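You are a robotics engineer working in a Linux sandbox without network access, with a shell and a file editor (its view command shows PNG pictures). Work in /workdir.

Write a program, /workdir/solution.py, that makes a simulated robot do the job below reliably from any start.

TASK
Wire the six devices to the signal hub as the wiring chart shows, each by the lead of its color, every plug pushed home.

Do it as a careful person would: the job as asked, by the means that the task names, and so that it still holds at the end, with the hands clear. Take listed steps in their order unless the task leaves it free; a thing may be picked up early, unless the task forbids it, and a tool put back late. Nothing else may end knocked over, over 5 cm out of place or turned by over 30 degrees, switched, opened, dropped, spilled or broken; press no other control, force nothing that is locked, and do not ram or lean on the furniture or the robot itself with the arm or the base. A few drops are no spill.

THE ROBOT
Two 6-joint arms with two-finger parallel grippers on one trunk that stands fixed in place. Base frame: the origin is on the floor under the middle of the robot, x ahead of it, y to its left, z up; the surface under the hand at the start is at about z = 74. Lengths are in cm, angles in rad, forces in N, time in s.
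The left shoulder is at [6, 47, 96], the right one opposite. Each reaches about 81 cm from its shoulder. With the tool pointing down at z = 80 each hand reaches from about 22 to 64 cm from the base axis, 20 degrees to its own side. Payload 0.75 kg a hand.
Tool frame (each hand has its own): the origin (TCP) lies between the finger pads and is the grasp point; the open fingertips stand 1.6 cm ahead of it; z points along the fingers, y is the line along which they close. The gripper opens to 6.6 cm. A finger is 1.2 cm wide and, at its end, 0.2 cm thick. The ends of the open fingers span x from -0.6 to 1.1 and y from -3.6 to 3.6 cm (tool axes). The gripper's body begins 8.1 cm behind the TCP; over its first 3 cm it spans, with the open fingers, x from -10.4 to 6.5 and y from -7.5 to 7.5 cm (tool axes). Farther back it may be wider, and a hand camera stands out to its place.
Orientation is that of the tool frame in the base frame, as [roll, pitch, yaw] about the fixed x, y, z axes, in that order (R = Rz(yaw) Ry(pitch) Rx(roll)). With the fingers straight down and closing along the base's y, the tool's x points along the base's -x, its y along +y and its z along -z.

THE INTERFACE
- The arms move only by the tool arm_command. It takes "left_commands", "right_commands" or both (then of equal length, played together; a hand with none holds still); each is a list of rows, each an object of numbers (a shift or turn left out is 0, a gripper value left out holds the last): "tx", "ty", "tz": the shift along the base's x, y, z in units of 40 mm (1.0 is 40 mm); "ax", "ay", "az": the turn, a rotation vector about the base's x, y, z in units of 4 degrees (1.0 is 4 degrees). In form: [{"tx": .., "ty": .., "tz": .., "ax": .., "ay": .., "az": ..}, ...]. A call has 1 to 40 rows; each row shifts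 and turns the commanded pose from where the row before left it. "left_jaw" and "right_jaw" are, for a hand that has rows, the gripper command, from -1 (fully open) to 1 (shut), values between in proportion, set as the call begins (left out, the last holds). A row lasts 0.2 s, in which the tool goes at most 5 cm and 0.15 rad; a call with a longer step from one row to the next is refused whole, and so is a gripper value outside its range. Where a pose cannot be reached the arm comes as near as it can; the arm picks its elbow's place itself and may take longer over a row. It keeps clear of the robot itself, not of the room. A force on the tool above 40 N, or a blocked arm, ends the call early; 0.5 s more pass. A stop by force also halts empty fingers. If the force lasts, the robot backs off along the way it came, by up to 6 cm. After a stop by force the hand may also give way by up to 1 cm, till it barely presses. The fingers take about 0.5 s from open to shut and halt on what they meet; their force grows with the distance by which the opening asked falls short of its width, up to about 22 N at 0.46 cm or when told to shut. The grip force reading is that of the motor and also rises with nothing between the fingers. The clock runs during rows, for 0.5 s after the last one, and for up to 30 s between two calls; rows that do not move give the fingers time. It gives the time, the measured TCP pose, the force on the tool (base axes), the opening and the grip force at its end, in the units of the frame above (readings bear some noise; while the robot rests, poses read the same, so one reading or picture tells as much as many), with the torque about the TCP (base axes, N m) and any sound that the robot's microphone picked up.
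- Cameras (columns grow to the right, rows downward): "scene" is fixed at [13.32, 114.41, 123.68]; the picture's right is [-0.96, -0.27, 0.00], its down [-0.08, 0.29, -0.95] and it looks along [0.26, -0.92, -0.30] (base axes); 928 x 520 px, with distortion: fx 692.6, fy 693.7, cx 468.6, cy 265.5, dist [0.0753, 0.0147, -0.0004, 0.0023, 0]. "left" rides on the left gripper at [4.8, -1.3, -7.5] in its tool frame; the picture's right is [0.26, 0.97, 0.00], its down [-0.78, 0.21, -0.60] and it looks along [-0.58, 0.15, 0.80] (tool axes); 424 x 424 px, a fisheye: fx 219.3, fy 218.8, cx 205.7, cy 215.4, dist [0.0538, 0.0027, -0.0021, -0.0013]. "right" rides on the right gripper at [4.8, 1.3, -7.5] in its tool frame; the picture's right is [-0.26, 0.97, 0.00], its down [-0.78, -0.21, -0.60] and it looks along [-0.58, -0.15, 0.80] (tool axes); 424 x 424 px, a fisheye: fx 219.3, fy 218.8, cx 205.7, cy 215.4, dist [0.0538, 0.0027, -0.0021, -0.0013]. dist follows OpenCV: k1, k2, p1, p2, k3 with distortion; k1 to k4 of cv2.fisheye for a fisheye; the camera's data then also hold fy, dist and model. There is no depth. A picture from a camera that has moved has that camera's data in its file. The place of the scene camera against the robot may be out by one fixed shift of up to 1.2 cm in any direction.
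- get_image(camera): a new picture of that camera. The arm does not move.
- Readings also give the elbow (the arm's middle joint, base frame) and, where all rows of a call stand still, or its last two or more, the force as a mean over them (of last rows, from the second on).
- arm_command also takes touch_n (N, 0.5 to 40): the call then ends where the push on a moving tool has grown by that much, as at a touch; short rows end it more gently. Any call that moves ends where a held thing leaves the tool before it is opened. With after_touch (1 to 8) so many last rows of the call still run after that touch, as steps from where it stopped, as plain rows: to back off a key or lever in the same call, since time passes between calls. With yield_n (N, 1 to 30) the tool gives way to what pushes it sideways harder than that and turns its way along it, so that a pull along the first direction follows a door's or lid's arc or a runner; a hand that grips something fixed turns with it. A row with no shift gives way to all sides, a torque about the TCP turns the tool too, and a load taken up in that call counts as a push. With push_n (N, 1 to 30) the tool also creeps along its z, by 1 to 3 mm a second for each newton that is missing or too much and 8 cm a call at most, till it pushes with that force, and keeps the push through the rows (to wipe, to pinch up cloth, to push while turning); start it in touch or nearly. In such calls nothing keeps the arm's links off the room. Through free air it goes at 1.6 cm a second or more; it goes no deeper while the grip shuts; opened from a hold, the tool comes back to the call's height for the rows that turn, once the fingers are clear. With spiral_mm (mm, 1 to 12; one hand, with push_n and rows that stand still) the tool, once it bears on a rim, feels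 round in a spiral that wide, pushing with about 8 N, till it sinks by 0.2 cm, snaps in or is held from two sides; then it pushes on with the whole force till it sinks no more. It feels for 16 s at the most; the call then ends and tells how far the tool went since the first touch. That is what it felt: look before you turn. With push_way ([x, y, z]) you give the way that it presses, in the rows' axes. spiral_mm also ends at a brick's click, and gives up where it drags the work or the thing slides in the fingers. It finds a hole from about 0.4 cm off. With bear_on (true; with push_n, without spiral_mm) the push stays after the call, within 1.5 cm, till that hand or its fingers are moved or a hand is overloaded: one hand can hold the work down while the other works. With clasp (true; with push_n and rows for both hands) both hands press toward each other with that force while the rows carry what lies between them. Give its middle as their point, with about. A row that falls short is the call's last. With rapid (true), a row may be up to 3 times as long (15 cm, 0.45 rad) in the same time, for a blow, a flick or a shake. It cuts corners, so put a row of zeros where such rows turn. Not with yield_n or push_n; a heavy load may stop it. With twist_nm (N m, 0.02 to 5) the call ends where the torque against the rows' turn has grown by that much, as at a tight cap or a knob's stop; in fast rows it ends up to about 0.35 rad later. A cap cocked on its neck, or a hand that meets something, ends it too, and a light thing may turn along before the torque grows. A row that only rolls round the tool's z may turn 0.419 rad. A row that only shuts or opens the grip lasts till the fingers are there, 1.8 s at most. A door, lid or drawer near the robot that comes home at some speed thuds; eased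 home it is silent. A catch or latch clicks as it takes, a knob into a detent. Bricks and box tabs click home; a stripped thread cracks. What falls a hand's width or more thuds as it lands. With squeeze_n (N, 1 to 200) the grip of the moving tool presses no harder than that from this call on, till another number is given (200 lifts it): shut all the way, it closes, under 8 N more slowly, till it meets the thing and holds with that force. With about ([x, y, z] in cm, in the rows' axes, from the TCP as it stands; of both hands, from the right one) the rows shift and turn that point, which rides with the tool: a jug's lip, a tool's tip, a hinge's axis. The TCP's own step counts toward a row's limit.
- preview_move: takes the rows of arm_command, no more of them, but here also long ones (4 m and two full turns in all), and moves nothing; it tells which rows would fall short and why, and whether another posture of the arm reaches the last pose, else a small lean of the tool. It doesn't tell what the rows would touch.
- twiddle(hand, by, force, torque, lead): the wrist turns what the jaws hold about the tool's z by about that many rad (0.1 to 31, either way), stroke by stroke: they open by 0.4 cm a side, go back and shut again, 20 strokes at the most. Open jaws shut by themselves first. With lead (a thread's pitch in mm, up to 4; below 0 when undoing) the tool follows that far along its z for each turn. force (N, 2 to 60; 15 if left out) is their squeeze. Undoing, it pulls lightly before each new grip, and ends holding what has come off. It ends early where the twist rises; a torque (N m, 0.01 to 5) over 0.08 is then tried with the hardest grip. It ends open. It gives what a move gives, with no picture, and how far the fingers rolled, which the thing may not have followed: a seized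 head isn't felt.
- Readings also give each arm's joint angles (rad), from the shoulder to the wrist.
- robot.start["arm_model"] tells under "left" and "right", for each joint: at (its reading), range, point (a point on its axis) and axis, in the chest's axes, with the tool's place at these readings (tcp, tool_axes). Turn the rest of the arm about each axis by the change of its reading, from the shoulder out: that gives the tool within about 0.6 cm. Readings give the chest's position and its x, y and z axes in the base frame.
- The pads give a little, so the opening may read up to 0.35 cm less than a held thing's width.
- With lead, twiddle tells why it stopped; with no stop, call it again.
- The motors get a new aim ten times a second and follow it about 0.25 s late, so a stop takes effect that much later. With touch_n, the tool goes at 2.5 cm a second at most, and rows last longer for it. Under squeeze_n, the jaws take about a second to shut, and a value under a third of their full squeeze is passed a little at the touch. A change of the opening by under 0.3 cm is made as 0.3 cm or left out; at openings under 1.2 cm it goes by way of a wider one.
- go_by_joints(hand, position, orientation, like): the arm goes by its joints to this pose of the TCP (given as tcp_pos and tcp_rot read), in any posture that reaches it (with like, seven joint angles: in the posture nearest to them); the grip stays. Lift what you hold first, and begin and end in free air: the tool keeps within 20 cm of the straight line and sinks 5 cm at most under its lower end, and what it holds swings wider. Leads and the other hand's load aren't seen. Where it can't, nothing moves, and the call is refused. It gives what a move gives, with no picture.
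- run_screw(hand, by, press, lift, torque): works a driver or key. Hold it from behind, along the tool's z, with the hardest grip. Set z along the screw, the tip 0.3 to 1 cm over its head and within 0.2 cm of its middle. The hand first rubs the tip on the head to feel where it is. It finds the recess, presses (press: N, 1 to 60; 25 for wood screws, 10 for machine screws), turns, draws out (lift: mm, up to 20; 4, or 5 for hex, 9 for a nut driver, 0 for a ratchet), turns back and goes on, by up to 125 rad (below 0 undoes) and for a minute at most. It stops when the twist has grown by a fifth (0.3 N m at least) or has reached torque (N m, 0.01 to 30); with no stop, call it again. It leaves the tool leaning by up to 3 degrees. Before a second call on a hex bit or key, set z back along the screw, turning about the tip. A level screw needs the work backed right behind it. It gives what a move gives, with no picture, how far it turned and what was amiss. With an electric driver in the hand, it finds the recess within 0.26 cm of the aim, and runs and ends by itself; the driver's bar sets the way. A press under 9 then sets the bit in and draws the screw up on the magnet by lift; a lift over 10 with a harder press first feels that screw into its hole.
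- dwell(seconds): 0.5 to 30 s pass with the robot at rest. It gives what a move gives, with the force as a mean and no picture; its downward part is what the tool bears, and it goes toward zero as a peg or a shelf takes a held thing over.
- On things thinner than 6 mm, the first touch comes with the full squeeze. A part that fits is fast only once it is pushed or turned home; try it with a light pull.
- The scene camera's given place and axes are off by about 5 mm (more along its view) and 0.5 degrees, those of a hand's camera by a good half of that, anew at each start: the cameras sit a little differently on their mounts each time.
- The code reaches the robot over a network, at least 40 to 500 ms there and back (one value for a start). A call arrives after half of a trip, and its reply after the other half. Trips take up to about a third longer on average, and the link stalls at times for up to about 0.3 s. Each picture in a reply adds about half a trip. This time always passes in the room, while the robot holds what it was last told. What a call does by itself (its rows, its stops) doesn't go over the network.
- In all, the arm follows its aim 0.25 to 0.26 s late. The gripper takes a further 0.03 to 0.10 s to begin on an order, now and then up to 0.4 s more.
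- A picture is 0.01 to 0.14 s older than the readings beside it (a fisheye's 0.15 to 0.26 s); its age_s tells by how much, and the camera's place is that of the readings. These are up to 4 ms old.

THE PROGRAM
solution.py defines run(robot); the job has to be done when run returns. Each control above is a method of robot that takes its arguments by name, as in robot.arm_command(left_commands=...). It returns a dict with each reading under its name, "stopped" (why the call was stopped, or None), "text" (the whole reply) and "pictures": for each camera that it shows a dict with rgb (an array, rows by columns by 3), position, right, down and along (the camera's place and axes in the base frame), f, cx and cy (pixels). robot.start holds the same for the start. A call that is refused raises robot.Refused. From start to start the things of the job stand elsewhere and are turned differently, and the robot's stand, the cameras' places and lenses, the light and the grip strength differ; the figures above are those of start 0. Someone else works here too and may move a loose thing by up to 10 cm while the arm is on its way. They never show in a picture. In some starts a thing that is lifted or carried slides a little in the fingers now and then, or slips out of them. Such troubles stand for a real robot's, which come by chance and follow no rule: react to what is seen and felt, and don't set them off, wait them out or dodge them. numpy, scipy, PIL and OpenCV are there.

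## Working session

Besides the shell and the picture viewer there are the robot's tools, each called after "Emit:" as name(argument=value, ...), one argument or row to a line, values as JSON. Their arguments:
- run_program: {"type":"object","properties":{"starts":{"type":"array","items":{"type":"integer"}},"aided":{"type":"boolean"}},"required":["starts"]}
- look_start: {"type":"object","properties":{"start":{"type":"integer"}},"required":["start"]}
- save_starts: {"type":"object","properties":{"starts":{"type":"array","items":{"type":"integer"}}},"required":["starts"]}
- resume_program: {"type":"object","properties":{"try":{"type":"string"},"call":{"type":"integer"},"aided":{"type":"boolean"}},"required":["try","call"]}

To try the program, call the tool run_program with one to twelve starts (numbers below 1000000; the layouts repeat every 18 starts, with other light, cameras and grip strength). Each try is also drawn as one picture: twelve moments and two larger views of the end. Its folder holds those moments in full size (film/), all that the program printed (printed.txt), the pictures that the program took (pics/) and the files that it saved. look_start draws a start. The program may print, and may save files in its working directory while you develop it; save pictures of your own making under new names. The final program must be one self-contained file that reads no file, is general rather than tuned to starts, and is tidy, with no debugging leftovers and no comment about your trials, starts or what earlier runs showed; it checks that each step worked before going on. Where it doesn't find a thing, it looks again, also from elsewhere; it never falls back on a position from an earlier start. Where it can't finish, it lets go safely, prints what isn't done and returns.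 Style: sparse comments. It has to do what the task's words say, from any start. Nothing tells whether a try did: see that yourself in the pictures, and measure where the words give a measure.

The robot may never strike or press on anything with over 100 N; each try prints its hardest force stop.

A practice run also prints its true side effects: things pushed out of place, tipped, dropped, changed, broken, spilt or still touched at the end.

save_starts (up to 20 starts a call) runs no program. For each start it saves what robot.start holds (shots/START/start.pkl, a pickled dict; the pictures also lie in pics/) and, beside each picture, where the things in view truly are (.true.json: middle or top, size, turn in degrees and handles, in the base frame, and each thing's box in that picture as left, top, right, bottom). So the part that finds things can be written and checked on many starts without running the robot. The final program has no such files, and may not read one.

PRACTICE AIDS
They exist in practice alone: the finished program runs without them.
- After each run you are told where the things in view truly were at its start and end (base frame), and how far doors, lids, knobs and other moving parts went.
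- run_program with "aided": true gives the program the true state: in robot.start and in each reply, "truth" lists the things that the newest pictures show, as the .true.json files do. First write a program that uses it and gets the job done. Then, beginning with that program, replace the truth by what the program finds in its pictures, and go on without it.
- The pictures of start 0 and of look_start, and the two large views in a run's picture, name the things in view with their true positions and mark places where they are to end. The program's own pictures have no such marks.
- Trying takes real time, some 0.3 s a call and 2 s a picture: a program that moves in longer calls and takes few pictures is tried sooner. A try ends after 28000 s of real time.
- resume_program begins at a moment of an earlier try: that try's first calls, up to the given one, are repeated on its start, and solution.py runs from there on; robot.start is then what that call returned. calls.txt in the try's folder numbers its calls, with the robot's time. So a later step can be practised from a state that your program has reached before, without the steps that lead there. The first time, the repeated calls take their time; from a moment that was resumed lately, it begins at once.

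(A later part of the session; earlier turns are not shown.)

```bash
cd /workdir && sed -n 560,1120p solution.py
```

```text
            normal = np.cross(np.eye(3)[a], corner - eye)
            normal *= np.sign(normal @ corner) / np.linalg.norm(normal)
            length = 2 * core[a] * np.linalg.norm((corner - eye)[[b, c]]) / np.linalg.norm(corner - eye)
            for t in np.linspace(-0.92, 0.92, int(length / step) + 2) * core[a]:
                points.append(corner + ROUNDING * normal + t * np.eye(3)[a])
                normals.append(normal)
    points, normals = np.array(points), np.array(normals)
    length, wide, narrow = SLEEVE
    t = np.linspace(0, 3.0, 16)
    spine = np.c_[-BODY[0] - t, 0 * t, 0 * t] - eye
    way = (points - eye) / np.linalg.norm(points - eye, axis=1, keepdims=True)
    gap = np.linalg.norm(np.cross(way[:, None], spine[None]), axis=2) - np.interp(t, [0, length], [wide, narrow])
    clear = gap.min(1) > 0.08
    points, normals = list(points[clear]), list(normals[clear])
    slope = (wide - narrow) / length
    across = np.hypot(eye[1], eye[2])
    opening = (wide + slope * (eye[0] + BODY[0])) / across
    if abs(opening) < 0.95:
        for side in (-1, 1):
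            angle = np.arctan2(eye[2], eye[1]) + side * np.arccos(opening)
            out = np.array([0, np.cos(angle), np.sin(angle)])
            for t in np.linspace(0.1, length - 0.1, 6):
                point = np.array([-BODY[0] - t, 0, 0]) + (wide - slope * t) * out
                if not crosses_box(eye, point[None], BODY)[0]:
                    points.append(point)
                    normals.append((out - [slope, 0, 0]) / np.hypot(1, slope))
    return np.array(points), np.array(normals)


def behind_pad(view, points):
    eye, points = view.mount[0], (points - view.tcp) @ view.axes
    pad = np.sign(eye[1]) * view.opening / 2
    x, _, z = (eye + (points - eye) * ((pad - eye[1]) / (points[:, 1] - eye[1] + 1e-6))[:, None]).T
    return (np.abs(x - 0.25 + 0.09 * (1.6 - z)) < 0.65 + 0.25 * (1.6 - z)) & (z < 1.75) & (z > -7)


def fit_plug(view, colour, centre, axes, roll, prior, reaches=(4, 2.5, 1.5, 1.5), held=False):
    """Fits the outline; prior gives the spreads of shift and turn along the axes, which leave out the plug's roll."""
    image = view.rgb @ np.float32(COLOURS[colour])
    if held and colour in ('black', 'white'):
        image = np.log(view.rgb + 10)
        warmth = cv2.GaussianBlur(image[..., 0] - image[..., 2], (0, 0), 1.2) * (colour == 'white')
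        image = np.dstack([40 * image, 240 * warmth])
    x = np.zeros(6)

    def posed(v):
        return centre + axes @ v[:3], axes @ rotvec(v[3:] * [0, 1, 1]) @ rotvec([roll + v[3], 0, 0])

    for reach in reaches:
        p, r = posed(x)
        points, normals = plug_outline(r.T @ (view.eye - p))
        edges, way, height = find_edges(view, image, p + points @ r.T, normals @ r.T, reach)
        if held:
            glossy = (normals @ r.T @ view.axes)[:, 1] * np.sign(view.mount[0][1]) > 0.7
            seen = ~behind_pad(view, p + points @ r.T) & ~(glossy & (points[:, 0] > -BODY[0]))
        else:
            seen = view.clear(view.project(p + points @ r.T))
        weight = np.clip((height - 4) / 10, 0, 1) * seen

        def misses(v):
            p, r = posed(v)
            return ((view.project(p + points @ r.T) - edges) * way).sum(1) - EDGE_SHRINK

        x, _ = solve(lambda v: weight * misses(v) / (0.2 * reach), prior, x, rounds=4, scale=1.5)
    good = (np.abs(misses(x)) < 0.7) & (weight > 0.3)
    return dict(colour=colour, centre=posed(x)[0], axes=axes @ rotvec(x[3:] * [0, 1, 1]), roll=roll + x[3],
                hidden=1 - seen.mean(), share=good.sum() / max(seen.sum(), (0.3 if held else 0.6) * len(seen)))


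CHROMA = {'red': (0.75, -0.33, -0.43), 'yellow': (0.62, 0.42, -1.04), 'green': (-0.36, 0.42, -0.06),
          'blue': (-0.44, -0.04, 0.48)}
MAP_PER_CM = 5
MAP = np.stack(np.meshgrid(np.arange(-34, 5, 1 / MAP_PER_CM), np.arange(-56, 56, 1 / MAP_PER_CM), [TABLE + 0.8],
                           indexing='ij'), -1)[:, :, 0]
BARE = (MAP[..., 0] < -0.5) | (np.abs(MAP[..., 1]) > 36.5)
# The cords of a plugged lead hang in the air, sinking from the sockets to the table.
SAG = np.dstack([MAP[..., :2], np.interp(MAP[..., 0], [-18, -5.5], [TABLE + 0.3, 0])])
LYING = TABLE + BODY[2]
FLAT, ANY_LIE = [0.4, 0.4, 0.08, 0.02, 0.03, 0.15], [0.4, 0.4, 0.4, 0.25, 0.2, 0.15]
SEATED = [0.3, 0.05, 0.05, 0.2, 0.03, 0.03]
CLEAR = 0.68
LEVEL, PROPPED = [(0, 0)], list(itertools.product((-15, 0, 20, 40, 60), (-30, 0, 30)))


def heading(axes):
    return np.arctan2(axes[1, 0], axes[0, 0])


def dip(axes):
    """How far a plug points down; small angles count as none."""
    angle = -np.arcsin(axes[2, 0])
    return angle * (abs(angle) > 8 * DEG)


def on_map(layer, points):
    cells = (np.asarray(points)[..., :2] - MAP[0, 0, :2]) * MAP_PER_CM
    return ndimage.map_coordinates(layer, np.moveaxis(cells, -1, 0), order=1, mode='nearest')


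def colour_maps(view):
    """How much each spot of the table looks like each lead's colour, judged against the bare table round it."""
    pixels = view.project(MAP)
    seen = BARE & view.clear(pixels) & (np.linalg.norm(MAP - view.eye, axis=-1) < 2.6 * (view.eye[2] - TABLE) + 4)
    image = np.log(np.maximum(view.sample(pixels, view.rgb), 0) + 8)
    image -= np.median(image[seen], 0) if seen.any() else 0
    light = image.mean(2)
    chroma = image - light[..., None]
    grey = np.clip(2 - np.linalg.norm(chroma, axis=2) / 0.14, 0, 1)
    weight = (seen * (grey > 0.9)).astype(np.float32)
    for spread in (0.6, 0.25, 0.1):
        ground = (cv2.GaussianBlur(light * weight, (0, 0), 1.8 * MAP_PER_CM)
                  / (cv2.GaussianBlur(weight, (0, 0), 1.8 * MAP_PER_CM) + 1e-4))
        weight = (seen * (grey > 0.9) / (1 + ((light - ground) / spread) ** 4)).astype(np.float32)
    maps = {'white': np.clip((light - ground) / 0.15, 0, 1) * grey, 'black': np.clip((ground - light) / 0.6, 0, 1) * grey}
    for colour, way in CHROMA.items():
        share = chroma @ np.float32(way) / np.dot(way, way)
        cosine = share * np.linalg.norm(way) / (np.linalg.norm(chroma, axis=2) + 1e-6)
        maps[colour] = np.clip(share / 0.55, 0, 1) * np.clip((cosine - 0.78) / 0.1, 0, 1)
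    return {c: (m * seen).astype(np.float32) for c, m in maps.items()}, seen


def long_parts(layer):
    """Where a colour map shows a lead, without specks and short shadows."""
    mask = cv2.morphologyEx(layer, cv2.MORPH_OPEN, np.ones((2, 2))) > 0.4
    _, labels, boxes, _ = cv2.connectedComponentsWithStats(cv2.dilate(mask.astype(np.uint8), np.ones((3, 3))))
    return mask & (np.hypot(boxes[:, 2], boxes[:, 3]) > 6 * MAP_PER_CM)[labels]


def along_sight(view, points, z=MAP[0, 0, 2]):
    return view.eye + (points - view.eye) * (z - view.eye[2]) / (points[..., 2:] - view.eye[2])


def seek_plug(view, colour, spot, lies):
    """Poses of a plug that rests near a spot, ranked by the strength of the outline and the cord behind it."""
    image = cv2.GaussianBlur(view.rgb @ np.float32(COLOURS[colour]), (0, 0), 0.8)
    shifts = np.array([[a, b, 0] for a in np.arange(-1.2, 1.3, 0.2) for b in np.arange(-0.6, 0.7, 0.15)])
    poses = []
    for (pitch, roll), yaw in itertools.product(np.array(lies) * DEG, np.arange(-180, 180, 12) * DEG):
        rolled = level_frame(yaw, pitch, roll)
        height = max(np.abs(rolled[2]) @ (BODY - ROUNDING) + ROUNDING, TIP * np.sin(pitch) + 0.15)
        middle = along_sight(view, spot, TABLE + height)
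        centres = middle + shifts @ level_frame(yaw).T
        points, normals = plug_outline(rolled.T @ (view.eye - middle), 0.33)
        inner, outer = (view.sample(view.project(centres[:, None] + (points + s * normals) @ rolled.T),
                                    image, cv2.INTER_LINEAR) for s in (-0.17, 0.17))
        edge = np.tanh((inner - outer) / 15).mean(1)
        pose = dict(colour=colour, centre=centres[edge.argmax()], axes=level_frame(yaw, pitch), roll=roll)
        poses.append((edge.max() + 0.2 * cord_behind(view, pose), edge.max(), pose))
    return sorted(poses, key=lambda p: -p[0])


def cord_behind(view, plug):
    tail = np.array([[[a, b, 0] for a in (2.6, 3.1, 3.6, 4.1)] for b in (-0.3, 0, 0.3)]) @ plug['axes'].T
    behind, ahead = (on_map(view.maps[plug['colour']], along_sight(view, plug['centre'] + s * tail)).max(0).mean()
                     for s in (-1, 1))
    return behind - ahead


def rate_plug(view, pose, prior, edge=1.0):
    """Fits a plug from a rough pose; its worth tells how surely it is one, and lies so."""
    plug = fit_plug(view, pose['colour'], pose['centre'], pose['axes'], pose['roll'], prior, (3, 2, 1.5, 1.5))
    middle = np.array([[a, b, 0] for a in np.linspace(-1.1, 1.1, 5) for b in (-0.3, 0, 0.3)]) @ plug['axes'].T
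    fill = on_map(view.maps[plug['colour']], along_sight(view, plug['centre'] + middle)).mean()
    plug['worth'] = (plug['share'] * min(fill / 0.7, 1) * min(edge / 0.8, 1) - 0.6 * plug['hidden']
                     - 0.1 * (1 - cord_behind(view, plug)) - 0.1 * (prior is ANY_LIE))
    plug['range'] = np.linalg.norm(plug['centre'] - view.eye)
    return plug


def plug_fits(view, colour, spot, lies):
    poses = seek_plug(view, colour, spot, lies)
    trials = [(poses[0], FLAT), (poses[0], ANY_LIE)] if lies is LEVEL else [(pose, ANY_LIE) for pose in poses[:8]]
    return [rate_plug(view, pose, prior, edge) for (_, edge, pose), prior in trials]


def find_plugs(view, colour, lies, where):
    """Loose plugs of a colour within the masked part of the table, the clearest first."""
    disc = cv2.getStructuringElement(cv2.MORPH_ELLIPSE, (7, 7)).astype(np.float32)
    solid = cv2.filter2D(view.maps[colour], -1, disc / disc.sum())
    peaks, found = cv2.GaussianBlur(solid, (0, 0), 3) * (solid > 0.62) * where, []
    while peaks.max() > 0 and len(found) < (8 if lies is LEVEL else 3):
        spot = MAP.reshape(-1, 3)[peaks.argmax()]
        peaks[np.linalg.norm(MAP - spot, axis=-1) < 1.3] = 0
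        found.append(max(plug_fits(view, colour, spot, lies), key=lambda f: f['worth']))
        if found[-1]['worth'] > 0.5:
            peaks[covered(view, found[-1]['centre'], found[-1]['axes'])] = 0
    return distinct(found)


def covered(view, centre, axes):
    """The part of the table that a plug hides."""
    ends = (along_sight(view, centre + np.outer([-2.6, 1.6], axes[:, 0])) - MAP[0, 0])[:, 1::-1] * MAP_PER_CM
    mask = np.zeros(MAP.shape[:2], np.uint8)
    return cv2.line(mask, *map(tuple, ends.round().astype(int).tolist()), 1, round(2.4 * MAP_PER_CM)) > 0


def distinct(plugs):
    kept = []
    for plug in sorted(plugs, key=lambda p: p['range'] / 200 - p['worth']):
        gaps = [np.abs((plug['centre'] - k['centre']) @ k['axes'])[:2] for k in kept]
        if all((gap > [2.2, 1.1]).any() for gap in gaps):
            kept.append(plug)
    return kept


# Board frame: u to the right, v up the leaning board.
BOARD_LEAN = 30 * DEG
ROW_V = 23.0 - 3.45 * np.arange(6)
NAME_U, NAME_WIDTH = -10.8, 11.8
BAR_U, BAR_DROP = 9.5, 0.73
DIGIT_U, DIGIT_HEIGHT = 16.85, 1.9
BAR_TINTS = {'red': (-0.35, -1.3, -1.35), 'yellow': (-0.1, -0.2, -1.15), 'green': (-1.25, -0.6, -1.1),
             'blue': (-1.3, -0.9, -0.3), 'white': (0, 0, 0), 'black': (-1.5, -1.5, -1.5)}


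def on_board(board, u, v):
    x, y, yaw = board
    return np.stack([0 * u, -u, v], -1) @ level_frame(yaw, BOARD_LEAN).T + [x, y, TABLE]


def board_grid(board, u, v, half_u, half_v):
    _, du, dv = np.moveaxis(face_grid(np.zeros(3), half_u, half_v, PER_CM), -1, 0)
    return on_board(board, u - du, v + dv)


def find_board(views):
    """Place and turn of the chart, by the pattern of its boxes, bars and dark fields."""
    v, u = np.mgrid[2:30:0.25, -18.5:20.5:0.25]
    row = np.abs(v[..., None] - ROW_V).min(-1)
    bar = np.abs(v[..., None] - ROW_V + BAR_DROP).min(-1)
    shade = np.select([(row < 1.5) & (np.abs(u - DIGIT_U) < 2.9), (bar < 0.4) & (np.abs(u - 5) < 9),
                       (row < 0.65) & (np.abs(u - NAME_U) < 5.9), (np.abs(v - 28.6) < 1.1) & (np.abs(u + 5) < 12.4)],
                      [0.15, 0.5, 0.65, 0.55], 1.0)

    def unlikeness(board, step):
        model, total = cv2.GaussianBlur(shade, (0, 0), 0.5 * step)[::step, ::step], 0
        for view in views:
            pixels = view.project(on_board(board, u[::step, ::step], v[::step, ::step]))
            seen = view.clear(pixels)
            if seen.mean() > 0.3:
                total -= np.corrcoef(view.sample(pixels, mode=cv2.INTER_LINEAR)[seen], model[seen])[0, 1]
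        return total / len(views)

    guesses = itertools.product(np.arange(6.0, 21), np.arange(-20.0, 24, 2), np.arange(-16, 17, 4) * DEG)
    fits = [minimize(unlikeness, guess, (1,), 'Nelder-Mead', options=dict(
        initial_simplex=guess + np.diag([0.5, 0.5, 0.03], -1)[:, :3], xatol=0.01, fatol=1e-3))
        for guess in sorted(guesses, key=lambda g: unlikeness(g, 3))[:5]]
    return min(fits, key=lambda f: f.fun).x


def patches(views, points):
    """Pictures of a grid of points from the views that show them all, the nearest first."""
    views = sorted(views, key=lambda v: np.linalg.norm(points.mean((0, 1)) - v.eye))
    return [v.sample(v.project(points), v.rgb) for v in views if v.clear(v.project(points)).all()]


def label_grids(socket):
    """Where a port's number, or the two lines of a device's name, are printed."""
    places = [(1.75, 0.9, 0.8)] if IS_PORT[socket] else [(2.77, 2.65, 0.6), (1.47, 2.65, 0.6)]
    return [face_grid(SOCKETS[socket] + [0, 0, z], half_y, half_z, PER_CM) for z, half_y, half_z in places]


def label_template(socket, views):
    """A socket's label as it would look on the chart."""
    lines = [patches(views, grid) for grid in label_grids(socket)]
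    if not all(lines):
        return None
    lines = [line[0].mean(2) for line in lines]
    if IS_PORT[socket]:
        scale = DIGIT_HEIGHT / 1.2
        return cv2.resize(lines[0], None, fx=scale, fy=scale)
    words = []
    for line in lines:
        line = line / np.percentile(line, 75)
        ink = np.flatnonzero(line[3:-3].min(0) <= 0.5 * (1 + line[3:-3].min()))
        words.append(np.pad(line[:, ink[0]:ink[-1] + 1], ((0, 0), (3, 3)), constant_values=1))
    name = np.hstack(words)
    scale = min(NAME_WIDTH * PER_CM / (name.shape[1] - 6), 2.2)
    return cv2.resize(name, None, fx=scale, fy=scale)


def text_likeness(field, templates):
    def strokes(image):
        return image - cv2.GaussianBlur(image, (0, 0), 4)

    return [0 if t is None else cv2.matchTemplate(strokes(field.mean(2)), strokes(cv2.GaussianBlur(t, (0, 0), 1.5)),
                                                  cv2.TM_CCOEFF_NORMED).max() for t in templates]


def bar_likeness(field, tints):
    shades = np.log(np.maximum(field, 0).mean(1) + 8)
    shades -= np.percentile(shades, 90, axis=0)
    middle = shades[len(shades) // 2 - 2:len(shades) // 2 + 3].mean(0)
    return np.exp(-np.linalg.norm(middle - np.array(tints), axis=1))


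def read_chart(chart_views, label_views):
    """Each lead's two sockets, by matching the chart's rows to the printed labels; also how clear the reading is."""
    board = find_board(chart_views)
    devices, ports = np.flatnonzero(IS_PORT == 0), np.flatnonzero(IS_PORT)

    def column(likeness, models, u, drop, *size):
        rows = [patches(chart_views, board_grid(board, u, v - drop, *size)) for v in ROW_V]
        return [np.mean([likeness(field, models) for field in fields] or [np.zeros(6)], 0) for fields in rows]

    tables = [column(bar_likeness, list(BAR_TINTS.values()), BAR_U, BAR_DROP, 1.5, 1.0),
              column(text_likeness, [label_template(s, label_views) for s in devices], NAME_U, 0, 6.8, 1.6),
              column(text_likeness, [label_template(s, label_views) for s in ports], DIGIT_U, 0, 2.0, 1.6)]
    columns, margins = [], []
    for table in np.array(tables):
        columns.append(linear_sum_assignment(-table)[1])
        table = table[:, columns[-1]]
        swaps = np.diag(table) + np.diag(table)[:, None] - table - table.T
        margins.append(min((swaps + np.eye(6)).min(), np.diag(table).min() - 0.3))
    return {list(BAR_TINTS)[c]: (int(devices[d]), int(ports[p])) for c, d, p in zip(*columns)}, min(margins)


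TILT = 44 * DEG
GRIP = np.array([0.55, 0.0, -1.3])
PICK_OPENING = 2.9
CARRY_Z = 5.0
HOIST_Z = 42.0
# Corners of the gripper in the tool frame: finger rail, motor, camera and wrist.
GRIPPER = np.array([[x, y, z] for xs, half, zs in (((-3, 3), 7.5, (-8.1, -11)), ((-10.4, 6.5), 2.8, (-8.1, -11)),
                                                   ((-4, 4), 4, (-16, -22)), ((-2, 1.5), 3, (-4,)))
                    for x in xs for y in (-half, 0, half) for z in zs])
BODY_POINTS = np.array([[a, b, 0] for a in np.linspace(-1, 1, 9) * BODY[0] for b in np.linspace(-1, 1, 5) * BODY[1]])


def grasp_pose(centre, yaw, tilt, pitch=0.0, above=0.0):
    return centre - level_frame(yaw, pitch) @ (GRIP - [0, 0, above]), hand_frame(yaw, min(tilt - pitch, 48 * DEG))


def finger_room(plug, others):
    """How far to the left and to the right of a plug's middle the fingers may come down between the other plugs."""
    around = np.vstack([[[0, 9, 0], [0, -9, 0]]] + [(p['centre'] + BODY_POINTS @ p['axes'].T - plug['centre'])
                                                    @ level_frame(heading(plug['axes'])) for p in others])
    around = around[np.abs(around[:, 0]) < 1.3, 1]
    half = BODY[1] + 0.25 * abs(np.sin(2 * plug['roll']))
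    return [half + np.clip((np.abs(around[around * s > 0]).min() - half) / 2 - 0.15, 0.15, 0.7) for s in (1, -1)]


def hits_panel(tcp, axes):
    x, y, z = (tcp + GRIPPER @ axes.T).T
    face = np.select([z > 19, (z > 5.5) & (np.abs(y) < 12.5), z > 7, z > 1.5], [6, 6, 0.6, -0.6], -5)
    return (x > np.where(np.abs(y) < 38, face, 6)).any() or z.min() < TABLE + 1.6


def shows_ring(view, socket):
    """Whether the light ring round a port is seen, which a plug that is home hides."""
    dark, light = np.percentile(view.sample(view.project(label_grids(socket)[0])), [25, 97])
    ring = view.sample(view.project(face_grid(SOCKETS[socket] + [0, 0, 0.42], 0.25, 0.06, PER_CM)))
    return ring.mean() > dark + 0.28 * (light - dark)


class Hold:
    """A plug's pose in the tool frame."""

    def __init__(self, colour, centre, axes):
        self.colour, self.centre, self.axes = colour, centre, axes

    def tool_pose(self, centre, axes):
        tool = axes @ self.axes.T
        return centre - tool @ self.centre, tool

    def plug_pose(self, tcp, tool):
        return tcp + tool @ self.centre, tool @ self.axes

    def seating_pose(self, socket, depth, aside=(0, 0)):
        return self.tool_pose(SOCKETS[socket] + [depth - TIP, *aside], np.eye(3))

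    def refit(self, view):
        """Looks how the plug sits between the fingers; False where it is not found there."""
        centre, axes = self.plug_pose(view.tcp, view.axes)

        def attempt(shift, pitch, roll, loose):
            fit = fit_plug(view, self.colour, centre + axes @ shift, axes @ rotvec([0, pitch, 0]), roll,
                           [0.1 * loose, 0.04, 0.2, 0.1 if roll else 0.005, 0.05 * loose, 0.01], held=True)
            top_seen = (fit['axes'].T @ (view.eye - fit['centre']))[2] > BODY[2] + 0.9
            fit['worth'] = fit['share'] * top_seen - 0.2 * np.linalg.norm(fit['centre'] - centre) - 0.05 * (loose > 1)
            return fit

        edgeways = np.interp(view.opening, [1.45, 1.7, 1.88, 1.97], [0, 15, 30, 42]) * DEG
        rolls = {edgeways, -edgeways}
        fits = [attempt([0, 0, up], 0, roll, 1) for up in (0, 0.2, -0.2) for roll in rolls]
        if max(f['worth'] for f in fits) < 0.78:
            fits += [attempt([ahead, 0, up], pitch, roll, 2.5) for ahead, up, pitch, roll
                     in itertools.product((-0.6, 0.6), (-0.5, -0.2, 0.1, 0.4), (-0.3, -0.15, 0, 0.12), rolls)]
        fit = max(fits, key=lambda f: f['worth'])
        if fit['worth'] > 0.55:
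            self.centre, self.axes = view.axes.T @ (fit['centre'] - view.tcp), view.axes.T @ fit['axes']
        return fit['worth'] > 0.55


class Hand(Arm):
    """An arm's skills at the panel."""

    def __init__(self, robot, side, empty):
        super().__init__(robot, side)
        self.empty = empty
        self.hold = None

    def miss(self, tcp, axes):
        now = self.pose()
        return np.linalg.norm(now[0] - tcp) + 5 * np.linalg.norm(log_rot(now[1] @ axes.T))

    def wrist_room(self, tcp, axes):
        """How much farther the arm could stretch at a pose."""
        shoulder = rotvec(self.state[9:12]) @ (self.chain.points[1] - PANEL_GUESS + self.state[6:9])
        return 58.6 - np.linalg.norm(tcp - WRIST_TO_TCP * axes[:, 2] - shoulder, axis=-1)

    def can_reach(self, poses, room=0.0, ease=0.2):
        return all(self.wrist_room(*pose) > room and not hits_panel(*pose) for pose in poses) and self.ease(poses) > ease

    def go(self, tcp, axes, within=1.5, **options):
        tcp = np.asarray(tcp, float)
        for _ in range(2):
            reply = self.move(tcp, axes, **options)
            if reply['stopped']:
                raise Failed(reply['stopped'])
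            if self.miss(tcp, axes) < within:
                break
        if self.miss(tcp, axes) > max(3, 2 * within):
            raise Failed('the hand did not arrive')

    def way_is_clear(self, poses):
        joints = [self.q] + [self.joints_for(*pose) for pose in poses]
        if any(q is None for q in joints):
            return False
        shares = np.linspace(0.1, 0.9, 9)
        return not any(hits_panel(*self.pose(q)) for q0, q1 in zip(joints, joints[1:]) for q in self.way(q0, q1, shares))

    def travel(self, tcp, axes, within=1.5, **options):
        """Goes up, across and down to a pose, as far back from the devices as the wrist's swing needs."""
        here, tool = self.pose()
        tcp, q = np.asarray(tcp, float), self.joints_for(tcp, axes)
        if q is not None and (np.linalg.norm((tcp - here)[:2]) > 4 or np.abs(q - self.q).max() > 0.6):
            for back, height in ((-6, CARRY_Z), (-11, CARRY_Z + 2), (-17, CARRY_Z + 5)):
                route = [(np.array([min(p[0], back), p[1], max(p[2], height)]), r) for p, r in ((here, tool), (tcp, axes))]
                if self.way_is_clear(route):
                    break
            if np.linalg.norm(route[0][0] - here) > 2:
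                self.go(*route[0], 3, in_air=True)
            if np.linalg.norm(route[1][0] - tcp) > 2.5:
                self.go(*route[1], 3, speed=4.5, in_air=True, **options)
        self.go(tcp, axes, within, speed=4, in_air=True, **options)

    def view(self):
        view = self.see(self.empty)
        return view

    def find_panel(self):
        for place in ([-13, 10, 11], [-17, 6, 12], [-17, 16, 9], [-10, 4, 13], [-20, 10, 8]):
            self.go(np.multiply(place, [1, self.sign, 1]), hand_frame(0, 45 * DEG), speed=4.5)
            view = self.look()
            nudge = first_fix(view)
            if nudge is not None:
                self.learn(view, nudge, np.diag([0.2] * 3 + [0.01] * 3) ** 2)
                if self.see(self.empty, view).fix['sound']:
                    return
        raise Failed('the hub was not found')

    def sweep(self, x, asides, z, tilt):
        """Views from a row of places on this hand's side, each as far back as the arm's reach needs."""
        views = []
        for aside in asides:
            poses = [(np.array([x - back, aside * self.sign, z]), hand_frame(0, tilt)) for back in range(10)]
            pose = next((pose for pose in poses if self.can_reach([pose], 0.3, 0.1)), None)
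            if pose:
                self.travel(*pose)
                views.append(self.view())
        return views

    def rest(self, aside=23, back=17):
        pose = np.array([-back, aside * self.sign, 17]), hand_frame(0, (48 - 2 * back) * DEG)
        if self.miss(*pose) > 3:
            self.travel(*pose, opening=6.6)

    def spot(self, plug, least):
        """Finds a plug again from near by."""
        def merit(fit):
            return (fit['share'] + 0.3 * fit['worth'] - 0.08 * np.linalg.norm(fit['centre'] - plug['centre'])
                    + 0.05 * fit['axes'][:, 0] @ plug['axes'][:, 0] + 0.05 * (abs(fit['centre'][2] - LYING) < 0.15))

        view = self.view()
        view.maps, _ = colour_maps(view)
        near = np.linalg.norm(MAP - along_sight(view, plug['centre']), axis=-1) < 3.5
        fits = [rate_plug(view, plug, ANY_LIE)] + plug_fits(view, plug['colour'], plug['centre'], LEVEL)
        fits += find_plugs(view, plug['colour'], LEVEL, near)
        if max(f['share'] for f in fits) < 0.8:
            fits += plug_fits(view, plug['colour'], plug['centre'], PROPPED)
            fits += find_plugs(view, plug['colour'], PROPPED, near)
        fit = max(fits, key=merit)
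        if fit['share'] < least:
            raise Failed('the plug is not where it was')
        return fit

    def grip(self, plug, tilt, skew, others, least):
        """Grips a plug from above, the fingers clear of the other plugs."""
        def grasp(above, aside=0.0):
            centre = np.r_[plug['centre'][:2], max(plug['centre'][2], LYING)]
            centre += aside * level_frame(heading(plug['axes']))[:, 1]
            for turn, upright in itertools.product((0, 5, -5, 10, -10, 20, -20), (0, 5, 15)):
                way = heading(plug['axes']) + skew + turn * DEG, tilt - upright * DEG, dip(plug['axes'])
                if abs(skew + turn * DEG) < 24 * DEG and self.can_reach([grasp_pose(centre, *way)], -0.8, 0.08):
                    return grasp_pose(centre, *way, above)
            raise Failed('the plug is out of reach')

        self.travel(*grasp(6), opening=PICK_OPENING + 1.5 * abs(skew))
        plug = self.spot(plug, least)
        left, right = finger_room(plug, others)
        self.travel(*grasp(2.5, (left - right) / 2), opening=left + right + 1.5 * abs(skew))
        plug = self.spot(plug, least)
        pose = grasp(0, (left - right) / 2)
        if self.miss(*pose) > 6:
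            raise Failed('the plug lies otherwise than it seemed')
        self.go(*pose, 0.3, speed=1)
        self.command([{}] * 3, opening=0)
        here, tool = self.pose()
        if not 1.1 < self.opening < 2.1:
            raise Failed('the grip missed')
        square = level_frame(heading(tool @ np.diag([-1, 1, -1])), dip(plug['axes']))
        pitch = log_rot(hand_frame(0, 0) @ tool.T @ square)[1]
        self.hold = Hold(plug['colour'], tool.T @ (plug['centre'] - here) * [1, 0, 1],
                         hand_frame(0, 0).T @ rotvec([0, pitch, 0]))

    def lift(self):
        """Lifts the gripped plug; tells whether it sits well."""
        here, tool = self.pose()
        self.go([min(here[0], -5), here[1], CARRY_Z], tool, 3)
        return self.hold.refit(self.view())

    def slide(self, shift):
        """Moves the gripped plug along the table and leaves it there."""
        here, tool = self.pose()
        self.go(here + shift + [0, 0, 0.3], tool, 3, speed=1)
        self.let_go()

    def drag(self, plug, yaw, tilt):
        """Pinches a plug that cannot be taken squarely, and draws it toward the middle of the table."""
        opening = PICK_OPENING + 2.5 * abs(np.sin(heading(plug['axes']) - yaw))
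        self.travel(*grasp_pose(plug['centre'], yaw, tilt, above=4), opening=opening)
        centre = np.r_[self.spot(plug, 0.3)['centre'][:2], LYING]
        self.go(*grasp_pose(centre, yaw, tilt), 0.3, speed=1)
        self.command([{}] * 3, opening=0)
        self.slide(np.r_[np.clip(-10 - centre[0], -6, 6), 0, 0])

    def let_go(self, opening=2.6):
        self.command([{}] * 2, opening=max(opening, self.opening + 0.6))
        self.hold = None
        here, tool = self.pose()
        self.go(here + [0, 0, 4] - 1.0 * level_frame(heading(tool @ np.diag([-1, 1, -1])))[:, 0], tool, 3)

    def aloft(self, x, y, drop=0.0):
        """A pose from which a lead's far plug hangs just clear of the table at x, y; None where that is out of reach."""
        for lift, yaw in ((0, 0), (12, 0), (22, 20), (32, 35), (32, 45)):
            yaw *= -self.sign * DEG
            tcp = np.array([x, y, HOIST_Z + 0.07 * lift - drop]) + (6 - 0.06 * lift) * level_frame(yaw)[:, 0]
            pose = tcp, hand_frame(yaw, (48 + lift) * DEG)
            if self.can_reach([pose], 0.3, 0.3):
                return pose
```

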